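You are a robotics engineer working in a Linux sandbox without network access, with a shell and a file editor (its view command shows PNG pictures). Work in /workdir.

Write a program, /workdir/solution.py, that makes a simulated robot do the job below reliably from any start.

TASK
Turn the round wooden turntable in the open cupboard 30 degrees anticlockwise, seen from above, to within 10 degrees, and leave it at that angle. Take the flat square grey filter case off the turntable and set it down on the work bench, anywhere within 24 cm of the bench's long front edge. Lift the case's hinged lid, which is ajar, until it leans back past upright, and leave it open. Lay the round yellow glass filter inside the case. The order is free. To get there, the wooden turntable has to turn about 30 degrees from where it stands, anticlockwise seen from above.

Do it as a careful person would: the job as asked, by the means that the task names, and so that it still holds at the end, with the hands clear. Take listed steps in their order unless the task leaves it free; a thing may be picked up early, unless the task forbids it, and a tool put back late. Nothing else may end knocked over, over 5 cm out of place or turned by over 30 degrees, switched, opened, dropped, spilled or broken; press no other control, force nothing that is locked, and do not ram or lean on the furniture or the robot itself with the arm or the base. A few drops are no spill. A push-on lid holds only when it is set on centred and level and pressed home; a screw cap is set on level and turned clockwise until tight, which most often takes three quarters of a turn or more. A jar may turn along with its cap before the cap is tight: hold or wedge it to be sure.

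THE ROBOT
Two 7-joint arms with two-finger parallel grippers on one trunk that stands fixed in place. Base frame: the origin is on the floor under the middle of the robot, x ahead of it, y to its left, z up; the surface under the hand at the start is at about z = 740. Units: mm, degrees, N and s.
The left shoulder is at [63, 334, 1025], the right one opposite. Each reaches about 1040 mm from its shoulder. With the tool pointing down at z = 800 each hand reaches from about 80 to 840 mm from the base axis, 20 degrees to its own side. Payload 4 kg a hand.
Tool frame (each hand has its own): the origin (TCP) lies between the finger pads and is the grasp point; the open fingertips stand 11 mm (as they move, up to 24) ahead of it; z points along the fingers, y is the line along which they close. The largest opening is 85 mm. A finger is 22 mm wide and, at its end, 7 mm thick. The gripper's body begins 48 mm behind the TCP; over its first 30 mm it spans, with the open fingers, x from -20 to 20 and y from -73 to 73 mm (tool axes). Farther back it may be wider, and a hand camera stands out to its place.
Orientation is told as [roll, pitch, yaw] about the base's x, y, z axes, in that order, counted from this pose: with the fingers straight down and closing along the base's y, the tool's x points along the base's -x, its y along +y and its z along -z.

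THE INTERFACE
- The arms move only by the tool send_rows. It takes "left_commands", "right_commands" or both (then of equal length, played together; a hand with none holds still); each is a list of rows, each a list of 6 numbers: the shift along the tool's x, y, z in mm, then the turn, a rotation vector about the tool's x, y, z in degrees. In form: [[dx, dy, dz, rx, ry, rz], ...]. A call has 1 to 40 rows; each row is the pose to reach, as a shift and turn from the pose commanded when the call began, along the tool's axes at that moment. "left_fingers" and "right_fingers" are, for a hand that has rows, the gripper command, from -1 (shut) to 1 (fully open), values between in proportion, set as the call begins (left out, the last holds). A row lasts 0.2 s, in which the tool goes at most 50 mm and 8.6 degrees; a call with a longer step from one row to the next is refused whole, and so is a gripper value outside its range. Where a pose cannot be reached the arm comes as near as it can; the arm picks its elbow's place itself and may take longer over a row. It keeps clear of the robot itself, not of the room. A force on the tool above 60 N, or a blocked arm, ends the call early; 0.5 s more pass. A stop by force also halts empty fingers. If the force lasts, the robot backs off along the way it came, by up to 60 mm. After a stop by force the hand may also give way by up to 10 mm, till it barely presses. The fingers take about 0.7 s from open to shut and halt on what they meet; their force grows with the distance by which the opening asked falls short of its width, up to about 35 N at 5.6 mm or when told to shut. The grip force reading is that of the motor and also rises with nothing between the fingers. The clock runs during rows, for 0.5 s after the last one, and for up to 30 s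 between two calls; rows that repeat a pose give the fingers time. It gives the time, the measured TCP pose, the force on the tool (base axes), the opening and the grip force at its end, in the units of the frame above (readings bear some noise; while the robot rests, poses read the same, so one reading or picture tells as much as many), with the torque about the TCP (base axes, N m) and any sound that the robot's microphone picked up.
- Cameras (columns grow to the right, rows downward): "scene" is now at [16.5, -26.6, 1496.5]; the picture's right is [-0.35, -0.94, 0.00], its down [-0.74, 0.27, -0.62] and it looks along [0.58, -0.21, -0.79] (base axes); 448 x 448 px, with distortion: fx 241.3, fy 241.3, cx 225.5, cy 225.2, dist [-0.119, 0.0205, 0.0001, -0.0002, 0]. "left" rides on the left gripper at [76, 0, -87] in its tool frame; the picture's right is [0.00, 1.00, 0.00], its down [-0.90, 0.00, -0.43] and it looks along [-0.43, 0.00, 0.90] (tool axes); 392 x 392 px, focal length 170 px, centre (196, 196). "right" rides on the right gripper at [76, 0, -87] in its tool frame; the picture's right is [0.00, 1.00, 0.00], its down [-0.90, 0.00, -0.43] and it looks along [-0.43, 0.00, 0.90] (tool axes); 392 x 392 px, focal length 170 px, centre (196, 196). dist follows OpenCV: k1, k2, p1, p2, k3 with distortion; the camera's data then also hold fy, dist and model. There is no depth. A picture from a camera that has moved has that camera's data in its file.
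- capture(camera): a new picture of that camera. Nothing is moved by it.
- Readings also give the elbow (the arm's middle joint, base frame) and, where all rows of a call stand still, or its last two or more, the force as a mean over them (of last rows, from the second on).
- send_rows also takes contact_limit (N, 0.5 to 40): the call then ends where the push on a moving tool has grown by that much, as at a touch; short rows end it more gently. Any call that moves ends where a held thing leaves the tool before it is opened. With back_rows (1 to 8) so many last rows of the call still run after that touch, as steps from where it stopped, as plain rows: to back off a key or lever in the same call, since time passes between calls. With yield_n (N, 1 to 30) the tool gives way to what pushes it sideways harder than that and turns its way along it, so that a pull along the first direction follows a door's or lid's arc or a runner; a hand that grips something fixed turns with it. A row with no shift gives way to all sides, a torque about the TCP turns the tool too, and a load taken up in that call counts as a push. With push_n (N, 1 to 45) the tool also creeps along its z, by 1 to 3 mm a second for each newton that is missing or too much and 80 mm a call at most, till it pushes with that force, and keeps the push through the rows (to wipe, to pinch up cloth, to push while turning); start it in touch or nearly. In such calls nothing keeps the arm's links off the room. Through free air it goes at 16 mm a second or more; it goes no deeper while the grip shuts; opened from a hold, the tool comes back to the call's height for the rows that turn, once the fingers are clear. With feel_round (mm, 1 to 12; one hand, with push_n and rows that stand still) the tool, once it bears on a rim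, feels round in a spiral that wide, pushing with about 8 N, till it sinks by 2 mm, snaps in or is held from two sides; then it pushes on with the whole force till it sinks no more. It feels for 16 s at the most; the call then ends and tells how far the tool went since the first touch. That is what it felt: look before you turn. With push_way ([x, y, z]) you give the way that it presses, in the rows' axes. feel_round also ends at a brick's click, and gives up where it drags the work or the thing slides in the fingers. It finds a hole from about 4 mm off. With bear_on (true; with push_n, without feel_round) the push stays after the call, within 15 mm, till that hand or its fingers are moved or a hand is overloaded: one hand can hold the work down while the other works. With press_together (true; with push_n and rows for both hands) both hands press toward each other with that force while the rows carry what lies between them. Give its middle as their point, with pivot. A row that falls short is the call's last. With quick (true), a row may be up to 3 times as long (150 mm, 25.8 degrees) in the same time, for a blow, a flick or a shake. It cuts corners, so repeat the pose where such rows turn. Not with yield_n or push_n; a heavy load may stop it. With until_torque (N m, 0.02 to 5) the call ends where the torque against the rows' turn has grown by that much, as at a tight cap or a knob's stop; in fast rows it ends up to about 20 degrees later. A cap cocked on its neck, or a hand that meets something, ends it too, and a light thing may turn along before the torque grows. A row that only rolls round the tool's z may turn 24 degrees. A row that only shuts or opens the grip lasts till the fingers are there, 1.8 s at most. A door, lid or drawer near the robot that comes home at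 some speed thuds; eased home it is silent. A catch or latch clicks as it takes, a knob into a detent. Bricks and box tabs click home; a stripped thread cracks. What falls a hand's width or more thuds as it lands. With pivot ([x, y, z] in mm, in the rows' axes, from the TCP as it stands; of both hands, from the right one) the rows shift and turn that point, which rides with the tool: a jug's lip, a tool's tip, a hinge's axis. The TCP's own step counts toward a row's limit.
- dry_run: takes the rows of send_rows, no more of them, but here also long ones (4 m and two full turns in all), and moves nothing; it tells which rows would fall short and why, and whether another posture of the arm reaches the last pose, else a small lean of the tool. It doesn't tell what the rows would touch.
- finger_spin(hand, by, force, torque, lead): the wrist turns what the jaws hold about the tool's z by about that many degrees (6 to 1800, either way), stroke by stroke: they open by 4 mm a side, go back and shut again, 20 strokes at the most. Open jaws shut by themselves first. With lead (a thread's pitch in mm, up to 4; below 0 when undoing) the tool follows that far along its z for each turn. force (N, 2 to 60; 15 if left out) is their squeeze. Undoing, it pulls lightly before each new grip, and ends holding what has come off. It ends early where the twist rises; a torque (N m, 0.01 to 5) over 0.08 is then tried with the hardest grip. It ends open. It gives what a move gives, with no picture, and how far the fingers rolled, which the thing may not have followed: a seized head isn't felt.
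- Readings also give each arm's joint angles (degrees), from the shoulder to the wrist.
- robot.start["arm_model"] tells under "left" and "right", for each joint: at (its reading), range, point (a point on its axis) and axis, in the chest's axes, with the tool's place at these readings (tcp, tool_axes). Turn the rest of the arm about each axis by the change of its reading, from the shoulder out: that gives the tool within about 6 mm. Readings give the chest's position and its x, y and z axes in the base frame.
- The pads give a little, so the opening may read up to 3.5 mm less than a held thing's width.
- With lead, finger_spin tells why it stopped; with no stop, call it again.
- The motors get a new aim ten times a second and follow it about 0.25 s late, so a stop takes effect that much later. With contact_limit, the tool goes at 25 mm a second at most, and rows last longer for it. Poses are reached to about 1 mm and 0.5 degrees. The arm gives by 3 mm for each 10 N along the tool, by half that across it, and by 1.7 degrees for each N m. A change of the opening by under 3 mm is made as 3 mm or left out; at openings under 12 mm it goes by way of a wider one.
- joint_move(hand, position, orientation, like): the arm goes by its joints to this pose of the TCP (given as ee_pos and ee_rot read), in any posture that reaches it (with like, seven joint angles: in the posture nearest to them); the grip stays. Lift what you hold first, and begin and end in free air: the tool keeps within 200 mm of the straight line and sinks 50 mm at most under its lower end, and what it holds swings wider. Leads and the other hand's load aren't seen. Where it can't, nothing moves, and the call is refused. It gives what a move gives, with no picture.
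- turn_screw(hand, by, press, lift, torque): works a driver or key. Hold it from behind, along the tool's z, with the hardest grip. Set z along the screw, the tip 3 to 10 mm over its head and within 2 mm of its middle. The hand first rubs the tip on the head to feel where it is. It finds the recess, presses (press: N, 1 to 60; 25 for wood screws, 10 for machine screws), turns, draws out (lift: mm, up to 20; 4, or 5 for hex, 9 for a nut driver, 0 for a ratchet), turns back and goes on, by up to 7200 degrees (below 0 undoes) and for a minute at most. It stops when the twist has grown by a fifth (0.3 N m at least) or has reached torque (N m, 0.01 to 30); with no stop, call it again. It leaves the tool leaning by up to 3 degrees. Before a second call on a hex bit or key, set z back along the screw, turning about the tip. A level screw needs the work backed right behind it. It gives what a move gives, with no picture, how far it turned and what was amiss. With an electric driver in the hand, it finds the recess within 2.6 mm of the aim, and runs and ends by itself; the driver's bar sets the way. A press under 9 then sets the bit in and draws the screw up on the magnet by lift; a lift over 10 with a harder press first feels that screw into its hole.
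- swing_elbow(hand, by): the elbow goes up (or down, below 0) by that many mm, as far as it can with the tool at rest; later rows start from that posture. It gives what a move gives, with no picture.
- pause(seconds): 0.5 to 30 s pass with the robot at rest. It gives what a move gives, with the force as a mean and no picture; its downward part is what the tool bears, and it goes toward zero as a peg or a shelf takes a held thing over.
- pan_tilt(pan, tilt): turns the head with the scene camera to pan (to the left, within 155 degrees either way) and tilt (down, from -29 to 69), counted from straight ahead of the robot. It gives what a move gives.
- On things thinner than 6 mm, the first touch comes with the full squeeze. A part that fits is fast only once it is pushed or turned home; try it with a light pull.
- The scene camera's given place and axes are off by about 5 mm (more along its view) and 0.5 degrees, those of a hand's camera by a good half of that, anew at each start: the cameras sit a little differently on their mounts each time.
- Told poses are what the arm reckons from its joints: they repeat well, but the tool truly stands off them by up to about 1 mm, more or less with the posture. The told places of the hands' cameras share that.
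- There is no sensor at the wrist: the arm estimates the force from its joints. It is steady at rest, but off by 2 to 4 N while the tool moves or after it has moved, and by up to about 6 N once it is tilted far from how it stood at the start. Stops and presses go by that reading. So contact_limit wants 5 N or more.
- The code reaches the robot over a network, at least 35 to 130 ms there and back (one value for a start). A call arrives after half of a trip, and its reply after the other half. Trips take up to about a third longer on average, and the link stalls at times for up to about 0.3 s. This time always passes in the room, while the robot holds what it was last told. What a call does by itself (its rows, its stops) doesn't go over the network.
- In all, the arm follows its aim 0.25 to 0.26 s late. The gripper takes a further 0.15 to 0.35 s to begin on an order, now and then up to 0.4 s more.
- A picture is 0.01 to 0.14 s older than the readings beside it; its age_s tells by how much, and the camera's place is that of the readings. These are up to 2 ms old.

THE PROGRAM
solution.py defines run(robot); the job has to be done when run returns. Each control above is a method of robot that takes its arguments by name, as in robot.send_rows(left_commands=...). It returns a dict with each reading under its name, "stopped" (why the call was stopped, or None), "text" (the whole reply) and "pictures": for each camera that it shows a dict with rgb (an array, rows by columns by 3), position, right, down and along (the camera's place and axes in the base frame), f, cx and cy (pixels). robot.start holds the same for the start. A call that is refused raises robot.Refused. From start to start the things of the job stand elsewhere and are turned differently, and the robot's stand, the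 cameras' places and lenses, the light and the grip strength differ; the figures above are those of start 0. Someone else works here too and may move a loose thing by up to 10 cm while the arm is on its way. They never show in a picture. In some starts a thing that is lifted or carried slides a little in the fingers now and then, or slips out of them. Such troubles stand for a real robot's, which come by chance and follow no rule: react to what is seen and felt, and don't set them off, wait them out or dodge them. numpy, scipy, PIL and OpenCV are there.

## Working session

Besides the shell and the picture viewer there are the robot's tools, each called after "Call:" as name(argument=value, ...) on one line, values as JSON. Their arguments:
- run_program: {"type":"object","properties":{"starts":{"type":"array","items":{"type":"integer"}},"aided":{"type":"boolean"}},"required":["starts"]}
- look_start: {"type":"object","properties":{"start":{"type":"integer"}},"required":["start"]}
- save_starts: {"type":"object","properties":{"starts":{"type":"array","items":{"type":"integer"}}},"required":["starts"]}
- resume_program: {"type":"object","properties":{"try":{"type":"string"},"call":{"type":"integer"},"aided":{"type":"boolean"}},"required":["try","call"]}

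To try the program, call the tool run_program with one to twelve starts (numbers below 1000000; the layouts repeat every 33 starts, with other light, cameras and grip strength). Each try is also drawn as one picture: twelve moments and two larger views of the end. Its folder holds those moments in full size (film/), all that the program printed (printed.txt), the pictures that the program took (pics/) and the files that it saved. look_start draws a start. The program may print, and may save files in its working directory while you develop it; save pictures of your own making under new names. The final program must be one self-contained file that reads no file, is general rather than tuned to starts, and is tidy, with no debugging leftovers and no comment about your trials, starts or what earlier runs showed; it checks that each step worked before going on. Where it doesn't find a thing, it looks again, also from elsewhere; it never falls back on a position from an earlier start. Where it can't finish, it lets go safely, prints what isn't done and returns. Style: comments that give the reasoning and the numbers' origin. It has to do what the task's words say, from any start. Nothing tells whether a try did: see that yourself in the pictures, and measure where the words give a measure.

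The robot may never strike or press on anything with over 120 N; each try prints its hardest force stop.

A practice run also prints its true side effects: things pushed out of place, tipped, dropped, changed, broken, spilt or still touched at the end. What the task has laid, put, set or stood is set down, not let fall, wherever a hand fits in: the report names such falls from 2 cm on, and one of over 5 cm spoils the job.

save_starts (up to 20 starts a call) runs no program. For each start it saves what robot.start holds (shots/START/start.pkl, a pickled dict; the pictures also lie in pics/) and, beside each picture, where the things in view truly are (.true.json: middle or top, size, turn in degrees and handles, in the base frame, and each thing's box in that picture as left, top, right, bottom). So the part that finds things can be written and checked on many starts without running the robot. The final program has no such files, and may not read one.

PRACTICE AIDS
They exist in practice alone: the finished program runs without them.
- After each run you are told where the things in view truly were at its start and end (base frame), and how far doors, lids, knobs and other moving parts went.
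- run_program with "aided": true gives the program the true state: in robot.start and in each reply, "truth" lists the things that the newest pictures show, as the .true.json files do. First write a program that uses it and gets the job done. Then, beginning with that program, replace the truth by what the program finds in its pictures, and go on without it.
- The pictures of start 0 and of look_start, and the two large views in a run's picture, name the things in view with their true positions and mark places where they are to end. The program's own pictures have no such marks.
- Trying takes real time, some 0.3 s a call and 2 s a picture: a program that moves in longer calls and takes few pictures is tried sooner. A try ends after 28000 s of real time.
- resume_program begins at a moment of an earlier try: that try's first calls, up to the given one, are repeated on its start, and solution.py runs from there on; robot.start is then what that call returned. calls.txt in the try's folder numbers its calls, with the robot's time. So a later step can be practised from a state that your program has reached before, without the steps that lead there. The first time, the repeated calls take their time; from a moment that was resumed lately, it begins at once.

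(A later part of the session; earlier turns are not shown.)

```bash
cd /workdir && sed -n 1090,1420p solution.py
```

```text
    for (dip, back), turn in itertools.product(slants, (35, -35, 70, -70, 0, 125, -125, 180)):
        aim = pointing(place + 20 * UP, azimuth + turn, dip)
        yield [aim.shifted(aim.R @ [-35, 0, -back])]


# ---------------------------------------------------------------------------------------
# The job
# ---------------------------------------------------------------------------------------

# Least scores that count as "found", each about midway between true and false fits.
PADS_FIT, TABLE_FIT, GRAIN_FIT, FILTER_FIT = 1.0, 0.7, 8.0, 0.5
CASE_FIT, CASE_SEARCH_FIT = 0.52, 0.62      # a wide search turns up better false fits
EDGE_ON_FIT = 0.4                           # seen along its lid, the case is half behind the fingers
ATTEMPTS = 10                               # one slip can cost three: the slip, a push, a new grip
OBSTACLES = ["clutter", "filter", "cupboard"]       # for the case on the bench


class Job:
    """The steps of the task, and what has been seen so far.

    Each step begins and ends with a look, so that it can simply be run again after Trouble.
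    """

    def __init__(self, robot):
        self.robot = robot
        self.room = Room(bench=[lambda points: points[..., 2] - BENCH_Z],
                         robot=[drum(np.array([0, 0, 1600]), 70, 900),          # the head's post
                                drum(np.array([60, -330, 1080]), 70, 400)])     # the right shoulder
        self.arm, self.idle_arm = Arm(robot, "right", self.room), Arm(robot, "left", self.room)
        self.mount = self.edge = self.top = self.case = self.filter = None
        self.first_grain, self.turned = None, 0.0
        self.fallen = False     # the case slipped, and has not been set down since

    # ----- looking

    def note_table(self, top):
        self.top = top
        self.room.update(turntable=[drum(top, TABLE_RADIUS, 33)], cupboard=cupboard_solids(upright(top, 0)))

    def note_case(self, case):
        self.case = case
        self.room["case"] = case_solids(case)

    def note_filter(self, place):
        self.filter = place
        self.room["filter"] = [drum(place + FILTER_THICK * UP, FILTER_RADIUS, FILTER_THICK)]

    @property
    def case_in_cupboard(self):
        return self.case is None or self.case.pose.p[2] > BENCH_Z + TABLE_OVER_BENCH / 2

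    def hand_view(self):
        return View(self.robot.capture(camera="right")["pictures"]["right"], self.arm.pose @ self.mount)

    def head_views(self):
        for pan, tilt in ((-10, 50), (-35, 45), (20, 55)):      # bench and cupboard; then right and left
            self.robot.pan_tilt(pan=pan, tilt=tilt)
            yield View(self.robot.capture(camera="scene")["pictures"]["scene"])

    def view_from(self, ways):
        """Go to the first of some viewpoints that the arm can take, and look."""
        plan = self.arm.plan(ways, FULL_GAP, enough=25)
        if not (plan and norm(plan.way[0].p - self.arm.pose.p) < 8):
            self.arm.travel(plan)
        return self.hand_view()

    def bench_places(self):
        """Places that, with 180 mm round each, cover the bench in the right arm's reach."""
        return list(grid(self.edge + np.array([130, 380]), [-300, -50, 200], BENCH_Z).reshape(-1, 3))

    def survey(self):
        """Swing both arms out of the head's view and take stock of the room."""
        start = self.robot.start
        views = [View(start["pictures"][side]) for side in ("left", "right")]
        mounts = [camera_mount(views[1], Arm(self.robot, "right", self.room).pose)]
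        for arm, azimuth in ((self.idle_arm, 50), (self.arm, -15)):
            shoulder = arm.kinematics.points[0]
            arm.follow(arc(arm.pose, UP, shoulder, azimuth - azimuth_of(arm.pose.p - shoulder)))
        self.room["idle arm"] = self.idle_arm.solids()
        views.append(View(self.robot.capture(camera="right")["pictures"]["right"]))
        self.mount, fit = max(mounts + [camera_mount(views[2], self.arm.pose)], key=itemgetter(1))
        if fit < PADS_FIT:
            raise Trouble("the hand's camera does not show the finger pads")
        edges = [edge for edge in map(find_bench_edge, views) if edge]
        if not edges:
            raise Trouble("the bench's edge is not to be seen")
        self.edge = np.median(edges)
        for view in self.head_views():
            top, fit = find_turntable(view)
            if fit > TABLE_FIT:
                break
        else:
            raise Trouble("the turntable is not to be seen")
        self.note_table(top)
        middle = np.array([self.edge + 200, 0, BENCH_Z])
        place, fit = max((find_filter(view, middle, 350) for view in views), key=itemgetter(1))
        if fit > FILTER_FIT:
            self.note_filter(place)
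        # From the edge to the cupboard, and half again as high as the tallest lens.
        self.room["clutter"] = [clutter_solid(views, np.array([self.edge + 15, -650, BENCH_Z + 4]),
                                              np.array([top[0] - 160, 450, BENCH_Z + 150]), place)]

    def look_at_table(self, for_case):
        """See where the turntable stands and how far it has turned; True if the case is on it."""
        measured = False
        # From just outside the cupboard, with all of the turntable in the picture above the fingers.
        for offset, azimuth, dip in (([-250, 20, 90], 0, 30), ([-240, -40, 130], 15, 42)):
            view = self.view_from([[pointing(self.top + offset, azimuth, dip)]])
            top, fit = fit_turntable(view, self.top, 20)
            if fit < TABLE_FIT:
                continue
            self.note_table(top)
            found = for_case and self.spot_case(view, top, TABLE_RADIUS - 10)
            grain, fit = grain_direction(view, top, self.case if found else None)
            if fit < GRAIN_FIT:
                continue
            if self.first_grain is None:
                self.first_grain = grain
            # The grain repeats every half turn; the hand's own strokes tell which half it is.
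            self.turned += wrap(grain - self.first_grain - self.turned, 180)
            measured = True
            if found or not for_case:
                return found
        if not measured:
            raise Trouble("the turntable's rim and grain cannot be made out")
        return False

    def spot_case(self, view, middle, radius, may_stand=False):
        """Search a view for the case, lying round about a place; True if it is there."""
        steps = np.arange(-radius, radius, 6.0)
        places = (middle + grid(steps, steps, 0)).reshape(-1, 3)
        sight = self.room.distance(np.linspace(places, view.pose.p, 12), ["cupboard"])
        # Its middle cannot lie at the very edge of the bench or in a wall, nor show through one.
        places = places[(norm(places - middle) < radius) & (sight.min(axis=0) > 0)
                        & (np.minimum(places[:, 0] - self.edge, sight[0]) > TRAY_HALF / 2)]
        if not len(places):
            return False
        expected = self.case if self.case and norm(self.case.pose.p - middle) < radius else None
        lid = self.case.lid if self.case else LID_AJAR
        case, fit = search_case(view, places, [level_case(lid)], expected)
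        unmoved = expected and norm(case.pose.p - expected.pose.p) < 10
        if fit < (CASE_FIT if unmoved else CASE_SEARCH_FIT) or abs(case.lid - lid) > 15:
            case, fit = search_case(view, places, LYING, case)
            # The bench's edge looks much like a standing case, which there could not be laid flat anyway.
            inland = places[places[:, 0] > self.edge + 2 * TRAY_HALF]
            if fit < CASE_SEARCH_FIT and may_stand and len(inland):
                case, fit = search_case(view, inland, STANDING)
            if fit < CASE_SEARCH_FIT:
                return False
        self.note_case(case)
        return True

    def look_for_case(self, place, azimuth, close=True):
        place = np.r_[place[:2], BENCH_Z]
        with suppress(NoRoom):
            return self.spot_case(self.view_from(look_ways(place, azimuth, close)), place, 180, self.fallen)
        return False

    def find_case(self):
        """Look for the case where it should be, then where it would have fallen, then all over."""
        if self.case_in_cupboard and self.look_at_table(for_case=True):
            return
        looks = [(place, 0, False) for place in self.bench_places()]
        if self.case:
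            ground = np.minimum(self.case.pose.p, [self.top[0] - TABLE_RADIUS - TRAY_HALF, np.inf, np.inf])
            looks.sort(key=lambda look: norm(look[0] - ground))
            looks[:0] = [(ground, self.case.facing + 180, not self.fallen),
                         (ground, self.case.facing + 90, self.fallen)]
        for place, azimuth, close in looks:
            if self.look_for_case(place, azimuth, close):
                # From afar it shows small, and far out only in part. On edge it has to be seen twice.
                sure = close and norm(self.case.pose.p[:2] - place[:2]) < 70 and not self.case.on_edge
                if sure or self.look_for_case(self.case.pose.p, self.case.facing + 180) or not self.case.on_edge:
                    return
        if self.case_in_cupboard or not self.look_at_table(for_case=True):
            raise Trouble("the case is nowhere to be seen")

    def confirm_case(self, within, least_fit=CASE_FIT):
        """A closer look on the way in; gives the case if it still is where it was."""
        case, fit = fit_case(self.hand_view(), self.case)
        if fit < least_fit or norm(case.pose.p - self.case.pose.p) > within:
            raise Trouble("the case is no longer where it was")
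        return case

    def find_filter(self):
        """Look for the filter from the head, and failing that with the hand, place by place."""
        def views():
            yield from self.head_views()
            for place in ([] if self.filter is None else [self.filter]) + self.bench_places():
                with suppress(NoRoom):
                    yield self.view_from(look_ways(place, 0))

        if not any(self.spot_filter(view, np.array([self.edge + 150, -50, BENCH_Z]), 400) for view in views()):
            raise Trouble("the yellow filter is nowhere to be seen")

    def spot_filter(self, view, near, reach):
        """Search a view for the filter round about a place; True if it is there."""
        place, _ = find_filter(view, np.r_[near[:2], BENCH_Z + ON_FLOOR], reach)
        # Where it shows tells how high it lies, and with that height its place comes out exactly.
        place, fit = find_filter(view, np.r_[place[:2], BENCH_Z + self.case.seat(place)], 20)
        if fit > FILTER_FIT:
            self.note_filter(place)
        return fit > FILTER_FIT

    # ----- the turntable

    def turn_table(self, goal):
        """Turn the turntable stroke by stroke until it stands `goal` degrees from where it began."""
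        arm = self.arm
        for _ in range(8):
            rest = goal - self.turned
            if abs(rest) < TURN_SLACK:
                return
            angle = rest / np.ceil(abs(rest) / 36)      # more would bring the wrist to the doors
            ways = (way for way in rim_ways(self.top, angle)
                    if self.room.distance(way[1].backed(-12).p, ["case"]) > PAD_HALF + 18)
            plan = arm.plan(ways, RIM_GAP, ["turntable", "case"])
            arm.travel(plan)
            try:
                arm.follow([plan.way[1]], step=5, contact_limit=10)
                arm.grip(0)
                arm.expect_grip(TABLE_THICK, "the turntable's rim")
                arm.follow(arc(arm.pose, UP, self.top, angle))
                self.turned += angle
            finally:
                arm.withdraw(RIM_GAP, APPROACH)
            self.look_at_table(for_case=self.case_in_cupboard)
        raise Trouble(f"the turntable stands at {self.turned:.0f} degrees")

    def set_table(self):
        self.look_at_table(for_case=self.case_in_cupboard)
        self.turn_table(TURN_GOAL)

    # ----- the case

    def case_in_strip(self):
        depth = self.case.pose.p[0] - self.edge
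        reach = self.case.half_depth + 8        # the edge is known to 8 mm
        astray = self.case_in_cupboard or self.case.upturned or self.case.on_edge
        return not astray and reach < depth < STRIP_DEPTH - reach

    def plan_taking(self, case):
        # Out of the cupboard: straight back, until the case is well clear of the turntable.
        way_out = (self.top[0] - 250 - case.pose.p[0]) * X if self.case_in_cupboard else 15 * UP
        return self.arm.plan(case_ways(case, way_out), WALL_GAP, ["turntable", "bench"])

    def handy_angle(self):
        """The turntable's angle at which the hand gets at the case: if it can be, the final one."""
        offset, options = self.case.pose.p - self.top, []
        for angle in [TURN_GOAL, self.turned, *sorted(range(-150, 180, 15), key=abs)]:
            pose = self.case.pose.turned((angle - self.turned) * UP, self.top)
            # A case that overhangs the rim stays at the open front, away from the cupboard's walls.
            if norm(offset) > TABLE_RADIUS - 50 and pose.p[0] > self.case.pose.p[0] + 10:
                continue
            plan = self.plan_taking(replace(self.case, pose=pose))
            options.append((plan.spare if plan else 0, angle))
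            if plan and plan.spare >= 12:
                break
        return max(options, key=itemgetter(0))[1]

    def can_reach_into(self, case, spare):
        plan = self.arm.plan(tray_ways(case), TRAY_GAP, ["bench", "filter"], enough=spare)
        return plan is not None and plan.spare >= spare

    def workable(self, case, spare):
        """Whether the arm can reach into a case that stands so, and open it, with room to spare."""
        if case.lid < LID_ENOUGH:
            plan = self.plan_opening(case)
            if plan is None or plan.spare < spare:
                return False
        return self.can_reach_into(case, spare)

    def case_stands_well(self):
        with self.room.without("case"):
            return self.case_in_strip() and self.case.lid > LID_LEAST and self.workable(self.case, 0)

    def goals(self, can_bring=lambda goal: True):
        """Free places in the front strip, with facings, at which the rest of the job can be done."""
        case = replace(self.case, lid=max(self.case.lid, LID_AJAR))
        if self.case_in_strip() and self.workable(case, 0):
            yield case
        # Sideways on, the lid is opened most easily; facing left, it is also out of the filter's way.
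        facings = sorted(range(-180, 180, 15), key=lambda facing: abs(abs(facing) - 90) + 20 * (facing < 0))
        stands = [replace(case, pose=upright([self.edge, 0, BENCH_Z], facing)) for facing in facings]
        # The arm is most nimble a little inside its shoulder. Deep in the strip the elbow stays
        # off its stop, so the case's far corner comes 26 mm short of the strip's far side.
        for y in sorted(range(-560, 200, 30), key=lambda y: abs(y + 260)):
            row = [replace(stand, pose=stand.pose.shifted([STRIP_DEPTH - 26 - stand.half_depth, y, 0]))
                   for stand in stands]
            # The open lid reaches 96 mm out from the case's middle.
            if self.room.distance(row[0].pose.p[None], OBSTACLES) > 105 and self.can_reach_into(row[0], 8):
                yield from (goal for goal in row if can_bring(goal) and self.workable(goal, 4))

    def plan_carrying(self, taking, grasp, load):
        """A goal for the case, and a plan that goes on from its taking to there in rows alone."""
        def can_set_down(goal):
            down = goal.pose @ grasp
            plan = self.arm.plan([[down, down.backed(APPROACH)]], WALL_GAP, ["bench"], load)
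            return plan and plan.spare > 10

        for goal in itertools.islice(self.goals(can_set_down), 20):
            carries = carry_ways(taking[-1] @ grasp.inverse(), goal.pose, grasp)
            plan = self.arm.plan((taking + carry for carry in carries), WALL_GAP, ["turntable", "bench"], load, 10)
            if plan:
                return goal, plan
        raise Trouble("there is no free place for the case")

    def free_tracks(self, tracks):
        """Those tracks of the case over the bench on which it keeps clear, or gets clear soonest."""
        rim, found = oblong(-TRAY_HALF, TRAY_HALF, TRAY_HALF, TRAY_HIGH / 2, 10)[:, 0], []
        for track in tracks:
            points = np.array([pose.place(rim) for pose in [track[0], *subdivided(track, 12, 10)]])
            # How far its outline reaches into a margin of 10 mm round other things, pose by pose.
            crowding = np.maximum(10 - self.room.distance(points, OBSTACLES), 0).sum(axis=1)
            if np.diff(crowding).max() < 1 and crowding[-1] == 0:
                found.append((track, crowding.sum()))
        least = min((crowding for _, crowding in found), default=0)
        return [track for track, crowding in found if crowding <= 1.25 * least + 1]

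    def plan_dragging(self, case):
        """A goal for a case on the bench, and a plan that brings it there by its tab; or no plan."""
        approaches = [way for way in tab_ways(case) if self.arm.plan([way], TAB_GAP, ["bench"])]

        def can_end_there(goal):
            return abs(round(goal.facing)) == 90 and (not case.upturned or self.plan_rolling(goal))

        for goal in itertools.islice(self.goals(can_end_there), 8 if approaches else 0):
            pairs = itertools.product(self.free_tracks(drag_tracks(case, goal))[:24], approaches)
            plan = self.arm.plan((drag_way(case, *pair) for pair in pairs), TAB_GAP, ["bench"], enough=5)
            if plan:
                return goal, plan
```

```bash
cd /workdir && sed -n 1420,1750p solution.py
```

```text
                return goal, plan
        return None, None

    def plan_rolling(self, goal):
        return self.arm.plan(rolling_ways(replace(goal, lid=LID_DOWN)), TAB_GAP, ["bench"])

    def straighten_case(self):
        """Put a case that has fallen or been moved to rights by its tab; False if that cannot be had."""
        seen = self.case
        # A shut case looks much the same from behind, and an upturned one from all four sides,
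        # so the fingers feel where the tab is.
        for turn in (0, 180, 90, -90)[:4 if seen.upturned else 2 if seen.lid < 2 * LID_DOWN else 1]:
            case = replace(seen, pose=seen.pose.turned(turn * UP, seen.pose.p))
            with self.room.without("case"):
                goal, plan = self.plan_dragging(case)
            if plan:
                self.arm.travel(plan)
                self.note_case(case)
                self.note_case(self.confirm_case(12))
                approach = [self.case.lid_pose @ case.lid_pose.inverse() @ pose for pose in plan.way[1:4]]
                if self.lead_by_tab(approach + plan.way[4:]):
                    break
        else:
            self.note_case(seen)
            return False
        if case.upturned:       # the wrist can only turn it half way over in one grip
            self.note_case(Case(rolled(goal.pose, goal, -90)[-1], LID_DOWN))
            with self.room.without("case"):
                plan = self.plan_rolling(goal)
            self.arm.travel(plan)
            if not self.lead_by_tab(plan.way):
                raise Trouble("the fingers do not find the tab of the case that they stood up")
        self.note_case(goal)
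        return True

    def lead_by_tab(self, way):
        """Pinch the tab and follow the rest of a way with it; False if the fingers find no tab."""
        arm = self.arm
        above, front, pinch, *track, _ = way
        try:
            arm.follow([above])
            arm.follow([front], step=5, contact_limit=10)
            # A lying case gives way, so 4 mm too far make sure that the pads are at the lid's edge.
            extra = 0 if self.case.on_edge else 4
            arm.feel([pinch.shifted(extra * unit(pinch.p - front.p))], step=3, contact_limit=6)
            if self.case.upturned:
                arm.lower(pinch)
            arm.grip(0)
            if not arm.holds(TAB_WIDE):
                return False
            arm.follow(track, step=15)
            return True
        finally:
            arm.withdraw(TAB_GAP, APPROACH)

    def push(self, ways, gap=0):
        """Push the case or the filter without gripping it; False if there is no way to."""
        if not gap:     # shut fingers have to come down clear of both
            ways = (way for way in ways if self.arm.plan([way[:2]], 0, ["bench"]))
        plan = self.arm.plan(ways, gap, ["bench", "case", "filter"], enough=3)
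        if plan:
            self.arm.travel(plan)
            self.arm.feel(plan.way[1:-1], step=5, contact_limit=8)
            self.arm.withdraw(gap, APPROACH)
        return plan is not None

    def lay_case_flat(self):
        """Lean a case that stands on edge over, and see how it lies then."""
        pose, gap = self.case.pose, fork_gap(self.case)
        if self.push(leaning_ways(self.case, gap), gap):
            facing = azimuth_of(spin(90 * np.cross(pose.R[:, 2], UP)) @ pose.R[:, 0])
            self.note_case(level_case(self.case.lid).put([*pose.backed(TRAY_HALF).p[:2], BENCH_Z], facing))
            self.find_case()
        if self.case.on_edge:
            raise Trouble("the case stands on edge")

    def sweep_case(self):
        """Push a case that the hand cannot get hold of out into the open; False if that cannot be had."""
        pose = self.case.pose
        gain = self.room.distance(pose.p + SLIDES, OBSTACLES) - self.room.distance(pose.p[None], OBSTACLES)
        for _, end in self.free_tracks([pose, pose.shifted(SLIDES[k])] for k in np.argsort(-gain) if gain[k] > 15):
            if self.push(push_ways(pose.p, end.p, TRAY_HALF, TRAY_HIGH / 2)):
                self.note_case(replace(self.case, pose=end))
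                return True
        return False

    def fetch_case(self):
        arm = self.arm
        self.find_case()
        if self.case.on_edge:
            self.lay_case_flat()
        for remedy in (self.straighten_case, self.sweep_case, self.straighten_case):
            if self.case_in_cupboard or self.case_stands_well():
                break
            if remedy():
                self.find_case()
        if self.case.lid < LID_LEAST:
            raise Trouble("the case lies upside down" if self.case.upturned else "the case's lid is down")
        stands_well = self.case_stands_well()
        with self.room.without("case"):
            if stands_well and not (self.fallen and self.plan_taking(self.case)):
                return
            angle = self.handy_angle() if self.case_in_cupboard else self.turned
        self.turn_table(angle)
        with self.room.without("case"):
            taking = self.plan_taking(self.case)
            if taking is None:
                raise NoRoom
            grasp = self.case.pose.inverse() @ taking.way[3]
            load = case_load(self.case, taking.way[3])
            goal, plan = self.plan_carrying(taking.way, grasp, load)
        _, before, _, pinch, lifted, *carry, down, _ = plan.way
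        arm.travel(plan)
        try:
            arm.follow([before], step=15)
            self.take_case(grasp)
            self.room.pop("case")
            arm.follow([arm.pose.shifted(lifted.p - pinch.p)], step=5)
            arm.follow(carry, step=20)
            arm.lower(down)
            arm.expect_grip(WALL, "the tray's wall")
            self.fallen = False
            self.note_case(goal)
        finally:
            if "case" not in self.room:
                self.break_off_carry(grasp, load)
            arm.withdraw(WALL_GAP, APPROACH, ceiling=before.p[2])
        self.find_case()
        if not self.case_in_strip():
            raise Trouble("the case does not stand in the bench's front strip")

    def take_case(self, grasp):
        """Close in with a look before each stretch, and pinch the wall.

        Small shifts are the looks' own error and are followed; after a larger one the way is planned anew.
        """
        arm = self.arm
        for within, back in ((10, CASE_NEAR), (4, 0)):
            self.note_case(self.confirm_case(within))
            arm.follow([(self.case.pose @ grasp).backed(back)], step=5, contact_limit=10)
        self.confirm_case(4)
        arm.grip(0)
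        arm.expect_grip(WALL, "the tray's wall")

    def break_off_carry(self, grasp, load):
        """Set the case down if it is still held; either way it is to be looked for under the hand."""
        self.fallen = not self.arm.holds(WALL)
        if not self.fallen:
            self.put_down((self.arm.pose @ grasp.inverse()).p, load)
        held = self.arm.pose @ grasp.inverse()
        height = self.top[2] if norm((held.p - self.top)[:2]) < TABLE_RADIUS else BENCH_Z
        self.note_case(replace(self.case, pose=upright([*held.p[:2], height], azimuth_of(held.R[:, 0]))))

    def put_down(self, underside, load):
        """Let a load that cannot go where it should down on the nearest free spot of the bench."""
        arm = self.arm
        spots = grid(self.edge + np.arange(80, 500, 40), np.arange(-560, 300, 40), BENCH_Z).reshape(-1, 3)
        spots = spots[self.room.distance(spots, set(self.room) - {"bench"}) > 90]    # the case's corners: 66 mm
        for shift in sorted(spots - underside, key=norm):
            above = arm.pose.shifted(shift * [1, 1, 0])
            if arm.can_follow([above, arm.pose.shifted(shift)], ["bench", "turntable"], load):
                arm.feel([above])
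                break
        arm.lower(arm.pose.shifted((BENCH_Z - underside[2]) * UP))

    # ----- the lid

    def plan_opening(self, case):
        # Under an ajar lid the lower knuckle is 5 to 15 mm off the bench, by the hand's skew.
        return self.arm.plan(lid_ways(case), LID_GAP, ["case"], enough=8)

    def open_lid(self):
        arm = self.arm
        self.fetch_case()
        if self.case.lid > LID_ENOUGH:
            return
        plan, hinge = self.plan_opening(self.case), self.case.lid_pose
        arm.travel(plan)
        self.confirm_case(10, EDGE_ON_FIT)
        try:
            arm.follow([plan.way[1]], step=5, contact_limit=10)
            self.confirm_case(10, EDGE_ON_FIT)
            arm.grip(0)
            arm.expect_grip(WALL, "the lid")
            arm.follow(arc(arm.pose, -hinge.R[:, 1], hinge.p, LID_GOAL - self.case.lid))
            self.note_case(replace(self.case, lid=LID_GOAL))
        finally:
            arm.withdraw(LID_GAP, APPROACH)
        self.find_case()
        if self.case.lid < LID_ENOUGH:
            raise Trouble(f"the lid stands at {self.case.lid:.0f} degrees")

    # ----- the filter

    def spot_filter_at_case(self):
        """With the case in view: whether the filter shows in it, on it or beside it."""
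        return self.spot_filter(self.hand_view(), self.case.pose.p, 2 * TRAY_HALF)

    def filter_inside(self):
        return self.filter[2] == BENCH_Z + ON_FLOOR

    def plan_filter(self, place):
        if self.case.seat(place):
            return None
        return self.arm.plan(filter_ways(place, self.case), FULL_GAP, ["bench", "case", "filter"], FILTER_LOAD, 5)

    def free_filter(self):
        """Push a filter that hangs into the tray in, and any other to where it can be gripped."""
        start = np.r_[self.filter[:2], BENCH_Z]
        high = 4 + (TRAY_HIGH if self.case.seat(start) else 0)      # for the fingertips: half way up its rim
        if np.abs(self.case.pose.local(start)[:2]).max() < TRAY_HALF - WALL:
            return self.push(push_ways(start, self.case.pose.p, FILTER_RADIUS, high))
        slides = sorted(SLIDES, key=lambda slide: -self.room.distance(start + 60 * unit(slide), ["case"]))
        # Slanting fingers may leave it half its radius short, so a push that allows for that goes first.
        for short, slide in itertools.product((FILTER_RADIUS / 2, 0), slides):
            end = start + slide
            room = self.room.distance(np.linspace(start, end, 12), ["case", "clutter"])
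            if (room.min() >= min(room[0], FILTER_RADIUS + 5) and end[0] > self.edge + 50
                    and self.plan_filter(end) and self.plan_filter(end - short * unit(slide))
                    and self.push(push_ways(start, end, FILTER_RADIUS, high))):
                return True
        return False

    def lay_filter(self):
        arm = self.arm
        self.open_lid()
        if not self.spot_filter_at_case():
            self.find_filter()
        if self.filter_inside():
            return
        take = self.reach_filter()
        try:
            self.take_filter(take)
            self.place_filter()
        except Trouble:
            if arm.holds(2 * FILTER_RADIUS):
                self.put_down(arm.pose.p - FILTER_GRIP * UP, FILTER_LOAD)
            raise
        finally:
            arm.withdraw(max(arm.gap, TRAY_GAP), 100)
        self.find_case()
        if not (self.case_in_strip() and self.case.lid > LID_ENOUGH):
            raise Trouble("the case no longer stands open in its place")
        if not (self.spot_filter_at_case() and self.filter_inside()):
            raise Trouble("the filter does not lie on the tray's floor")

    def reach_filter(self):
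        """Go over the filter, planning anew until a look from there bears the plan out; gives the grip."""
        for _ in range(4):
            expected, plan = self.filter, self.plan_filter(self.filter)
            if plan is None and self.free_filter():
                raise Trouble("the filter lay where it could not be gripped, and was pushed")
            self.arm.travel(plan)
            if not self.spot_filter(self.hand_view(), expected, 130):
                raise Trouble("the filter is not under the hand")
            if norm(self.filter - expected) < 5:
                return plan.way[1]
        raise Trouble("the looks do not agree on where the filter lies")

    def take_filter(self, take):
        """Come down with a look after each stretch, and grip the rim."""
        arm = self.arm
        for back in (30, 0):
            arm.follow([take.backed(back)], step=5, contact_limit=10)
            # The open fingers have 11 mm to spare on either side.
            if not self.spot_filter(self.hand_view(), self.filter, 40) or norm((self.filter - take.p)[:2]) > 5:
                raise Trouble("the filter is no longer where it was")
            take = Pose(self.filter + FILTER_GRIP * UP, take.R)
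        arm.grip(0)
        arm.expect_grip(2 * FILTER_RADIUS, "the filter")

    def carry_filter(self, heights):
        """Lift the filter and bring it in front of the tray; gives the way on from there."""
        arm = self.arm
        for track, way in filter_carries(arm.pose, self.case, heights):
            if arm.can_follow(track + way, ["bench", "case", "filter"], FILTER_LOAD):
                arm.follow(track[:1], step=8)
                arm.follow(track[1:], step=20)
                arm.expect_grip(2 * FILTER_RADIUS, "the filter")
                return way
        raise NoRoom

    def place_filter(self):
        """Carry the filter to the case, see where that stands now, and let the filter down into it."""
        arm, heights = self.arm, list(CARRY_HEIGHTS)
        for _ in range(4):
            way, expected = self.carry_filter(heights), self.case.pose.p
            seen = self.spot_case(self.hand_view(), expected, 120)
            if seen and norm(self.case.pose.p - expected) < 10:
                break
            heights.sort(reverse=not seen)      # from higher up more is in view
        else:
            raise Trouble("the case is no longer where it was")
        front, over, down, _ = (pose.shifted(self.case.pose.p - expected) for pose in way)
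        arm.follow([front, over], step=20)
        if arm.lower(down) > (TRAY_HIGH - WALL) / 2:
            arm.follow([over])
            raise Trouble("the filter does not go down to the tray's floor")

    def stand_clear(self):
        above = np.array([self.edge + 130, -250, BENCH_Z + 280])
        turns = sorted(range(-180, 180, 45), key=lambda turn: -heading(turn) @ self.arm.pose.R[:, 0])
        self.arm.travel(self.arm.plan([[pointing(above, turn, 80)] for turn in turns], FULL_GAP, enough=25))


def attempt(robot, name, step):
    for _ in range(ATTEMPTS):
        try:
            step()
            return True
        except (Trouble, robot.Refused) as trouble:
            print(f"{name}: {trouble}")
    return False


def run(robot):
    job = Job(robot)
    # Each step with the one that has to be done before it.
    steps = [("looking round", job.survey, None),
             ("setting the case on the bench", job.fetch_case, job.survey),
             ("turning the turntable", job.set_table, job.survey),
             ("opening the lid", job.open_lid, job.fetch_case),
             ("laying the filter in the case", job.lay_filter, job.open_lid),
             ("standing clear", job.stand_clear, job.survey)]
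    done = [None]
    for name, step, before in steps:
        if before in done and attempt(robot, name, step):
            done.append(step)
    undone = [name for name, step, _ in steps if step not in done]
    print("Not done: " + ", ".join(undone) if undone else
          f"Done: turntable at {job.turned:.0f} degrees, lid at {job.case.lid:.0f} degrees.")
```

```bash
cd /workdir && cat dev/src/60_ways.py
```

```text
# ---------------------------------------------------------------------------------------
# Ways for the tool, the most natural first
# ---------------------------------------------------------------------------------------

APPROACH = 75.0         # fingers come in and go out along their length from this far back
CASE_NEAR = 45.0        # from here the fingertips have 15 mm to go to the tray
RIM_GAP = 45.0          # 12 mm of play above and below the turntable
WALL_GAP = 14.0         # the inner finger has to pass between the tray's wall and the lid's tab
LID_GAP = 24.0          # the lower finger has to pass between the lid and the tray
TAB_GAP = 38.0          # 7 mm of play on either side of the tab
FORK_PLAY = 15.0        # on either side of a standing case, whose place is seen to about 8 mm
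ROLL_OVER = TRAY_HALF + HINGE[2] - HINGE[0]     # how far the case gets in rolling over its hinge side
TRAY_GAP = 70.0         # frees the filter and, set corner to corner, stays off the tray's walls
FILTER_GRIP = tip_lead(2 * FILTER_RADIUS) + 2   # TCP height for fingertips 2 mm over the bench
FILTER_LOAD = np.array([[x, 0, FILTER_GRIP - 16, 20] for x in (-20, 20)])   # as in finger_balls
CARRY_HEIGHTS = (30.0, 70.0, 170.0)     # just over the tray's wall, over low things, over everything
# Shifts over the bench, by about one and two filter widths, that may bring a thing out of a corner.
SLIDES = np.concatenate([length * heading(np.arange(0, 360, 15)) for length in (60, 120)])


def rim_ways(top, angle):
    """Pinch the rim where it overhangs the shelf, with a level hand, and go round with it.

    The stroke is centred near azimuth 180, the rim's frontmost point, and the hand points
    about straight into the cupboard half way through it.
    """
    for middle, skew, roll in itertools.product((190, 200, 180, 210, 170, 220, 160), (0, 15), (-90, 90)):
        rim = top + (TABLE_RADIUS - 2) * heading(middle - angle / 2) - TABLE_THICK / 2 * UP
        pinch = pointing(rim, skew - angle / 2, 0, roll)
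        swing = arc(pinch, UP, top, angle)
        yield [pinch.backed(APPROACH), pinch, *swing, swing[-1].backed(APPROACH)]


def case_ways(case, way_out):
    """Pinch a wall of the tray under the ajar lid, since the case is wider than the hand opens.

    The fingers slope in over a corner: just steeply enough for the wrist to stay off the
    bench, 4 mm clear of the crossing wall, until their tips are 1.5 mm over the tray's floor.
    """
    dip, over = 29.0, 4.0
    depth = (TRAY_HIGH + over * np.cos(np.radians(dip)) - WALL - 1.5) / np.sin(np.radians(dip))
    for azimuth, wall in ((180, Y), (180, -Y), (90, X), (-90, X)):
        corner = wall * (TRAY_HALF - WALL / 2) - heading(azimuth) * (TRAY_HALF - WALL) + TRAY_HIGH * UP
        pinch = case.pose @ pointing(corner, azimuth, dip)
        pinch = pinch.shifted(pinch.R @ [PAD_HALF + over, 0, depth - tip_lead(0)])
        near, lifted = pinch.backed(CASE_NEAR), pinch.shifted(15 * UP)
        before = near.backed(45, ceiling=near.p[2])     # level, or the camera meets the cupboard's top
        yield [before.shifted(way_out / 2), before, near, pinch, lifted, lifted.shifted(way_out)]


def case_load(case, tool):
    """Balls, as in finger_balls, over the corners of the held tray and of its lid."""
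    corners = [frame.place([x, y, z]) for y in (-30, 30)
               for frame, x, z in ((case.pose, -30, 7), (case.pose, 30, 7), (case.lid_pose, 80, 0))]
    return np.c_[tool.local(np.array(corners)), np.full(len(corners), 25)]


def carry_ways(start, goal, grasp):
    """Carry the case level, and low as early as there is room: a slip is then a short fall.

    Where the hand has to swing past straight ahead, it does so early, before the elbow folds up.
    """
    turn, down = spin_vector(goal.R @ start.R.T), goal @ grasp
    for high, share, aside, early in itertools.product(CARRY_HEIGHTS, (0.05, 0.35), (0, -90), (0, 0.5)):
        place = np.r_[(start.p + share * (goal.p - start.p) + aside * Y)[:2], BENCH_Z + high]
        vias = [Pose(place, spin(part * turn) @ start.R) for part in (share, share + early)]
        track = subdivided([start, *vias, goal.shifted(high * UP), goal.shifted(25 * UP)], 75, 24)
        yield [*(pose @ grasp for pose in track), down, down.backed(APPROACH)]


def tab_ways(case, dips=(90, 65)):
    """Pinch the lid's tab by its sides from above, which can be done whichever way the case faces.

    Each way leads from a look at the whole case, with the fingers higher than a lens is tall,
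    down in front of the tab and to the pinch.
    """
    lid = case.lid_pose
    # An upturned case has its tab flat on the bench, where only upright fingers get at it.
    for dip, turn in [(90, 0)] if case.upturned else itertools.product(dips, (180, 0)):
        hand = pointing(lid.place(LID_LONG * X), case.facing + turn, dip)
        # The square at the pads' end lies over the tab and just reaches the lid's edge.
        out = lid.R[:, 0] * (PAD_HALF * np.abs(lid.R[:, 0] @ hand.R).sum() - 1)
        pinch = hand.shifted(out).backed(tip_lead(TAB_WIDE) - (WALL - 1 if case.upturned else PAD_HALF))
        front = pinch.shifted(10 * lid.R[:, 0])
        lookout = Pose(np.r_[case.pose.p[:2], pinch.p[2]], pinch.R).backed(115).shifted(-40 * pinch.R[:, 0])
        yield [lookout, front.backed(45), front, pinch]


def drag_tracks(case, goal):
    """Tracks on which the case is dragged to a goal, or to where it rolls over onto it."""
    start, end = case.pose, goal.pose
    if case.upturned:
        end = UPTURNED.put(goal.pose.place(-ROLL_OVER * X), goal.facing + 180).pose
    turn = spin_vector(end.R @ start.R.T)
    slides = sorted(SLIDES, key=lambda slide: norm(slide) + norm(start.p + slide - end.p))
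    return [[start, start.turned(share * turn, start.p).shifted(slide), end]
            for slide, share in itertools.product(slides, (0.5, 0, 1))]


def drag_way(case, track, approach):
    grasp = case.pose.inverse() @ approach[-1]
    drag = [pose @ grasp for pose in subdivided(track, 30, 12)]
    return approach + drag + righting_way(replace(case, pose=track[-1]), drag[-1])


def righting_way(case, pinch):
    """With the tab held, raise a lid that is down, or stand an upturned case on its hinge side."""
    angle = case.lid - 90 if case.upturned else max(LID_AJAR + 5 - case.lid, 0)
    swing = arc(pinch, -case.lid_pose.R[:, 1], case.lid_pose.p, angle)
    return [*swing, swing[-1].backed(APPROACH)]


def rolled(pose, case, angle):
    """Poses on the way as the case rolls about its lower back edge, forward if the angle is above 0."""
    return arc(pose, case.pose.R[:, 1], case.pose.place(-TRAY_HALF * X), angle)


def rolling_ways(case):
    """Take the case by its tab while it stands on its hinge side, and let it down to lie as given."""
    for _, *way in tab_ways(case, (45, 65)):
        standing = [rolled(pose, case, -90)[-1] for pose in way]
        yield [*standing, *rolled(standing[-1], case, 90), *righting_way(case, way[-1])]


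def fork_gap(case):
    """The opening that straddles a standing case: 35 mm from its hinge, or at its tab if that is on top."""
    from_hinge = LID_LONG if case.pose.R[2, 0] > 0.5 else 35
    return min(HINGE[2] + from_hinge * np.sin(np.radians(case.lid)) + 2 * FORK_PLAY, FULL_GAP)


def leaning_ways(case, gap):
    """Straddle the top of a case that stands on edge, and lean it over onto its underside.

    A squeeze would shut the lid, so the fingers stay open: one tips the case and the other lets
    it down, to 7 mm over the bench in a swing of 70 degrees. Where the hand cannot lean so far,
    it goes the rest of the way level, which at this radius is about 1 mm for each degree.
    """
    out, foot = unit(case.pose.R[:, 2] * [1, 1, 0]), np.r_[case.pose.place(-25 * X)[:2], BENCH_Z]
    between_tips = foot + (gap / 2 - FORK_PLAY) * out + (2 * TRAY_HALF - 25) * UP
    swings = [(100, 70), (90, 45), (90, 20), *((dip, 0) for dip in (90, 100, 70, 120))]
    for (dip, angle), roll in itertools.product(swings, (90, -90)):
        fork = pointing(between_tips, azimuth_of(out), dip, roll).backed(tip_lead(gap))
        swing = arc(fork, np.cross(out, UP), foot, angle)
        end = swing[-1].shifted((angle - 70) * out)
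        yield [fork.shifted(APPROACH * UP), fork, *swing, end, end.backed(APPROACH)]


def push_ways(start, end, radius, high):
    """Push a thing by its middle, with the fingertips at a height and the hand leaning where there is room.

    The fingers come down well behind it if they can; the shortest run-up leaves them 10 mm.
    """
    along = unit((end - start) * [1, 1, 0])
    azimuths = sorted(range(-180, 180, 45), key=abs)
    for run_up, dip, azimuth, roll in itertools.product((45, 33, 21), (75, 62, 48), azimuths, (180, 0)):
        first, last = (pointing([x, y, BENCH_Z + high], azimuth, dip, roll).backed(tip_lead(0))
                       for x, y, _ in (start - (radius + run_up) * along, end - (radius + PAD_HALF) * along))
        yield [first.backed(APPROACH), first, last, last.backed(APPROACH)]


def lid_ways(case):
    """Pinch the lid's free edge beside the tab and swing it about the hinge."""
    lid = case.lid_pose
    for skew, side, roll in itertools.product((0, 25, 45), (1, -1), (-90, 90)):
        pinch = lid @ pointing([LID_LONG - 12, 31 * side, 0], 180 + skew * side, 0, roll * side).backed(12)
        swing = arc(pinch, -lid.R[:, 1], lid.p, LID_GOAL - case.lid)
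        yield [pinch.backed(APPROACH), pinch, *swing[::2], swing[-1].backed(APPROACH)]


def tray_ways(case):
    """Bring the filter in low over a front corner of the tray.

    The fingers stand toward the tray's corners, where there is room to open them, and the
    camera leads, so that it sees the whole tray past the filter before the last stretch.
    """
    for azimuth in (case.facing + 135, case.facing - 135):
        down = pointing(case.pose.p + (WALL + FILTER_GRIP) * UP, azimuth, 90)
        over = down.backed(CARRY_HEIGHTS[0] - WALL)
        yield [over.shifted(-85 * heading(azimuth)), over, down, down.backed(100)]


def filter_carries(start, case, heights):
    """Tracks that lead past the lid to the front of the tray, each with its way on from there."""
    _, lid = case_solids(case)
    for high, way in itertools.product(heights, tray_ways(case)):
        front = way[0].backed(high - CARRY_HEIGHTS[0])
        track = [start.backed(front.p[2] - start.p[2]), front]
        room = lid(np.array([pose.p for pose in subdivided(track, 10, 90)]))
        if room.min() >= min(room[0], 48):      # the fingers' backs are 39 mm from the TCP
            yield track, way


def filter_ways(place, case):
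    """Take the filter from above by its rim, in a posture that also leads into the tray."""
    fingers = finger_balls(FULL_GAP)
    for high, turn in itertools.product(CARRY_HEIGHTS, (135, -135, 180, 90, -90, 45, -45)):
        take = pointing(place + FILTER_GRIP * UP, case.facing + turn, 90)
        # A finger that came down on the tray's wall would drag it; 4 mm cover the error of two looks.
        if all((part(take.place(fingers[:, :3])) - fingers[:, 3]).min() > 4 for part in case_solids(case)):
            for track, way in filter_carries(take, case, [high]):
                yield [take.backed(100), take, *track, *way]


def look_ways(place, azimuth, close=False):
    """Look down on a place on the bench, past the fingers.

    A close look slants enough to show a lid's angle. From high up more is in view, and the hand
    stays above whatever has not been seen yet.
    """
    slants = sorted([(50, 120), (75, 200)], reverse=not close)
    for (dip, back), turn in itertools.product(slants, (35, -35, 70, -70, 0, 125, -125, 180)):
        aim = pointing(place + 20 * UP, azimuth + turn, dip)
        yield [aim.shifted(aim.R @ [-35, 0, -back])]
```

```bash
cd /workdir && cat dev/build.sh dev/src/x_dbg.py dev/mkresume.py dev/mont.py dev/src/x_shut.py dev/src/x_log.py; sed -n 30,135p runs/061_start294/calls.txt | tr '\n' ';'
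```

```text
#!/bin/bash
cd /workdir; cat dev/src/[0-9]*.py > solution.py; [ "$1" = dbg ] && cat dev/src/x_dbg.py >> solution.py; python dev/lint.py && wc -l solution.py

_run = run
def run(robot):
    import contextlib,traceback,pickle,time,sys,io
    np.set_printoptions(precision=1,suppress=True,linewidth=200)
    G=globals(); data=[]; K={}; S={}; t0=time.process_time(); out=sys.stdout; notes=[]
    def tr(d):
        for t in d.get('truth',[]): K[t['name']+('_top' if 'top' in t else '')]=t
    tr(robot.start)
    def fmt(x):
        if isinstance(x,Case): return f'Case({x.pose.p} f{x.facing:.1f} l{x.lid:.1f})'
        if isinstance(x,Pose): return f'Pose({x.p})'
        if isinstance(x,Plan): return f'Plan({x.way[0].p} z{x.way[0].R[:,2]} q{x.posture.round()} sp{x.spare:.0f})'
        if isinstance(x,tuple): return ' '.join(map(fmt,x))
        if isinstance(x,(float,np.floating)): return f'{x:.2f}'
        return str(x)[:150]
    def trace(owner,name,extra=None):
        f=owner[name] if isinstance(owner,dict) else getattr(owner,name)
        def g(*a,**k):
            r=f(*a,**k); print(f'  [{time.process_time()-t0:.0f}]',name,fmt(r),extra(*a,**k) if extra else ''); return r
        owner.__setitem__(name,g) if isinstance(owner,dict) else setattr(owner,name,g)
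    for n in ('camera_mount','search_case','fit_turntable','grain_direction','find_filter','find_bench_edge'): trace(G,n)
    st=lambda a,*_,**k:f"t{a.reading['clock']} {a.pose.p} gap {a.gap} F{a.reading[a.side+'_wrist_force']} q{a.posture.round()} {a.reading.get('sound','')}"
    trace(Arm,'plan'); trace(Arm,'travel',st); trace(Arm,'feel',st); trace(Arm,'lower')
    cc=Job.confirm_case; fc=G['fit_case']
    def cc2(j,*w):
        trace(G,'fit_case')
        try: return cc(j,*w)
        finally: G['fit_case']=fc
    Job.confirm_case=cc2
    for n in ('handy_angle','plan_carrying'): trace(Job,n)
    trace(Job,'look_at_table',lambda j,*a,**k:f'turned {j.turned:.1f}')
    init=Job.__init__
    def init2(j,r): init(j,r); S['job']=j
    Job.__init__=init2
    class R:
        def __getattr__(s,n): return getattr(robot,n)
        def joint_move(s,**k):
            a=S['job'].arm; t=a.reading['clock']
            try: d=robot.joint_move(**k)
            except robot.Refused as e:
                print('  [] JM REFUSED',np.round(k['position']),'from',a.posture.round(),'like',np.round(k['like'])); raise
            q=np.array(d['right_joint angles']); print('  [] JM',np.round(k['position']),'like',np.round(k['like']),'off',(q-k['like']).round(),'dt',round(d['clock']-t,1),'FAR' if np.abs(q-k['like']).max()>15 else '')
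            return d
        def capture(s,camera):
            d=robot.capture(camera=camera); tr(d); j=S['job']
            tag='/'.join(f.name for f in traceback.extract_stack()[-5:-1] if f.name!='g')
            data.append(dict(tag=tag,cam=camera,pic=d['pictures'][camera],truth=dict(K),p=j.arm.pose.p,R=j.arm.pose.R,gap=j.arm.gap,mount=j.mount and (j.mount.p,j.mount.R)))
            g=lambda n,*k:[K[n].get(a) for a in k] if n in K else ''
            print('PIC',len(data)-1,tag,g('wooden turntable','centre','now'),g('grey filter case','centre','yaw','tilt'),g('grey filter case lid','now'),g('yellow filter','centre','tilt'))
            return d
    with open('log.txt','w') as f, contextlib.redirect_stdout(f):
        try: _run(R())
        except Exception: traceback.print_exc(file=f)
    pickle.dump(data,open('data.pkl','wb'))
    print(''.join(l for l in open('log.txt') if not l.startswith(('  [','PIC')))[-1500:])
"""mkresume.py RUN LAYOUT x y [extra.py]: solution.py that goes on from the end of a QUICK injection run."""
import sys,subprocess,base64,zlib; sys.path.insert(0,'dev')
from common import *
run,n=sys.argv[1],int(sys.argv[2]); R=list(records(run)); j=offline_job(n)
st=j.robot.start; st={k:v for k,v in st.items() if k!='truth'}; st['pictures']={k:st['pictures'][k] for k in ('left','right')}
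for p in st['pictures'].values(): p['rgb']=cv2.imencode('.jpg',np.asarray(p['rgb'],np.uint8),[1,92])[1].tobytes()
import re; g=float(re.search(r'grain_direction (\S+)',open(f'runs/{run}/log.txt').read())[1])
blob=base64.b64encode(zlib.compress(pickle.dumps(dict(st=st,mount=[m.tolist() for m in R[-1]['mount']],top=j.top.tolist(),F=j.filter.tolist(),g=g,at=list(map(float,sys.argv[3:5]))))))
subprocess.run('dev/build.sh dbg',shell=True)
open('solution.py','a').write(f'''
import pickle,zlib,base64
_B=pickle.loads(zlib.decompress(base64.b64decode({blob!r})))
for _p in _B['st']['pictures'].values(): _p['rgb']=cv2.imdecode(np.frombuffer(_p['rgb'],np.uint8),1)
_K=Kinematics.__init__
Kinematics.__init__=lambda s,start,side:_K(s,start if 'arm_model' in start else _B['st'],side)
def _survey(j):
    print('arm_model' in j.robot.start)
    j.mount=Pose(*map(np.array,_B['mount'])); top=np.array(_B['top']); j.note_table(top); j.edge=top[0]-720; j.note_filter(np.array(_B['F']))
    j.room['idle arm']=j.idle_arm.solids(); j.first_grain,j.turned=_B['g'],30
    j.room['clutter']=[clutter_solid([View(p) for p in _B['st']['pictures'].values()],np.array([j.edge+15,-500,744]),np.array([top[0]-160,450,890]),j.filter)]
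    j.note_case(Case(upright([*_B['at'],740],165),25)); j.fallen=True
Job.survey=_survey
'''+(open(sys.argv[5]).read() if len(sys.argv)>5 else ''))
import sys
from PIL import Image, ImageDraw
out,scale,cols=sys.argv[1],float(sys.argv[2]),int(sys.argv[3]); fs=sys.argv[4:]
ims=[Image.open(f).convert('RGB') for f in fs]
w=int(max(i.width for i in ims)*scale);h=int(max(i.height for i in ims)*scale)
W=Image.new('RGB',(w*cols,h*((len(ims)+cols-1)//cols)))
for k,(i,f) in enumerate(zip(ims,fs)):
    j=i.resize((int(i.width*scale),int(i.height*scale)),Image.LANCZOS); ImageDraw.Draw(j).text((3,3),f[-40:],fill=(0,255,0))
    W.paste(j,(w*(k%cols),h*(k//cols)))
W.save(out)

_set=Job.set_table
def set_table(j):
    _set(j)
    if getattr(j,'shut',0): return
    j.shut=1; a=j.arm; to=[0,0,8,15][int(abs(j.robot.start['right_ee_pos'][0]))%4]; print('shutting to',to)
    P=lambda lid,up:pointing(replace(j.case,lid=lid).lid_pose.place([70,0,1.5])+(tip_lead(0)+up)*UP,j.case.facing+180,90)
    way=[P(25,40),P(25,8),P(to,1 if to else -1),P(25,60)]
    plan=a.plan([way],0,['case','bench']); a.travel(plan); a.feel(way[1:3],step=4,contact_limit=6); a.feel(way[3:])
Job.set_table=set_table

def run(robot):
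    import contextlib,traceback
    with open('log.txt','w') as f, contextlib.redirect_stdout(f):
        try: _run(robot)
        except Exception: traceback.print_exc(file=f)
30 71.6 s send_rows;31 71.9 s capture;32 73.7 s send_rows;33 74.8 s send_rows;34 77.2 s send_rows;35 78.4 s send_rows;36 80.0 s send_rows;37 81.7 s send_rows;38 84.2 s joint_move;39 86.7 s joint_move;40 89.3 s joint_move;41 89.3 s capture;42 96.4 s joint_move;43 99.3 s joint_move;44 102.5 s joint_move;45 102.6 s capture;46 108.7 s send_rows;47 112.0 s joint_move;48 115.1 s joint_move;49 123.7 s send_rows;50 125.1 s send_rows;51 125.9 s send_rows;52 127.5 s send_rows;53 129.4 s send_rows;54 132.8 s joint_move;55 132.8 s capture;56 139.5 s joint_move;57 142.2 s joint_move;58 144.9 s joint_move;59 147.6 s joint_move;60 147.7 s capture;61 153.2 s send_rows;62 156.4 s joint_move;63 159.8 s joint_move;64 162.8 s joint_move;65 162.9 s capture;66 164.3 s send_rows;67 166.7 s send_rows;68 168.3 s send_rows;69 169.7 s send_rows;70 176.5 s send_rows;71 177.9 s send_rows;72 179.5 s send_rows;73 181.3 s send_rows;74 183.5 s joint_move;75 185.8 s joint_move;76 185.9 s capture;77 217.7 s joint_move;78 220.6 s joint_move;79 223.5 s joint_move;80 226.6 s joint_move;81 226.7 s capture;82 259.6 s joint_move;83 262.4 s joint_move;84 262.5 s capture;85 295.4 s joint_move;86 295.6 s capture;87 328.7 s joint_move;88 331.9 s joint_move;89 334.9 s joint_move;90 335.0 s capture;91 339.7 s joint_move;92 342.4 s joint_move;93 345.0 s joint_move;94 347.4 s joint_move;95 349.7 s joint_move;96 349.8 s capture;97 358.9 s send_rows;98 361.6 s joint_move;99 364.4 s joint_move;100 367.2 s joint_move;101 367.3 s capture;102 368.7 s send_rows;103 371.1 s send_rows;104 373.0 s send_rows;105 374.2 s send_rows;106 375.6 s send_rows;107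 377.2 s send_rows;108 381.4 s joint_move;109 384.6 s joint_move;110 387.8 s joint_move;111 387.9 s capture;112 389.5 s send_rows;113 391.9 s send_rows;114 393.6 s send_rows;115 395.0 s send_rows;116 403.6 s send_rows;117 404.7 s send_rows;118 405.9 s send_rows;119 407.5 s send_rows;120 409.2 s send_rows;121 412.0 s joint_move;122 414.9 s joint_move;123 415.0 s capture;124 433.1 s joint_move;125 435.6 s joint_move;126 435.6 s capture;127 441.9 s send_rows;128 444.9 s joint_move;129 447.1 s joint_move;130 450.4 s joint_move;131 453.6 s joint_move;132 456.5 s joint_move;133 465.1 s send_rows;134 466.9 s send_rows;135 467.7 s send_rows;
```

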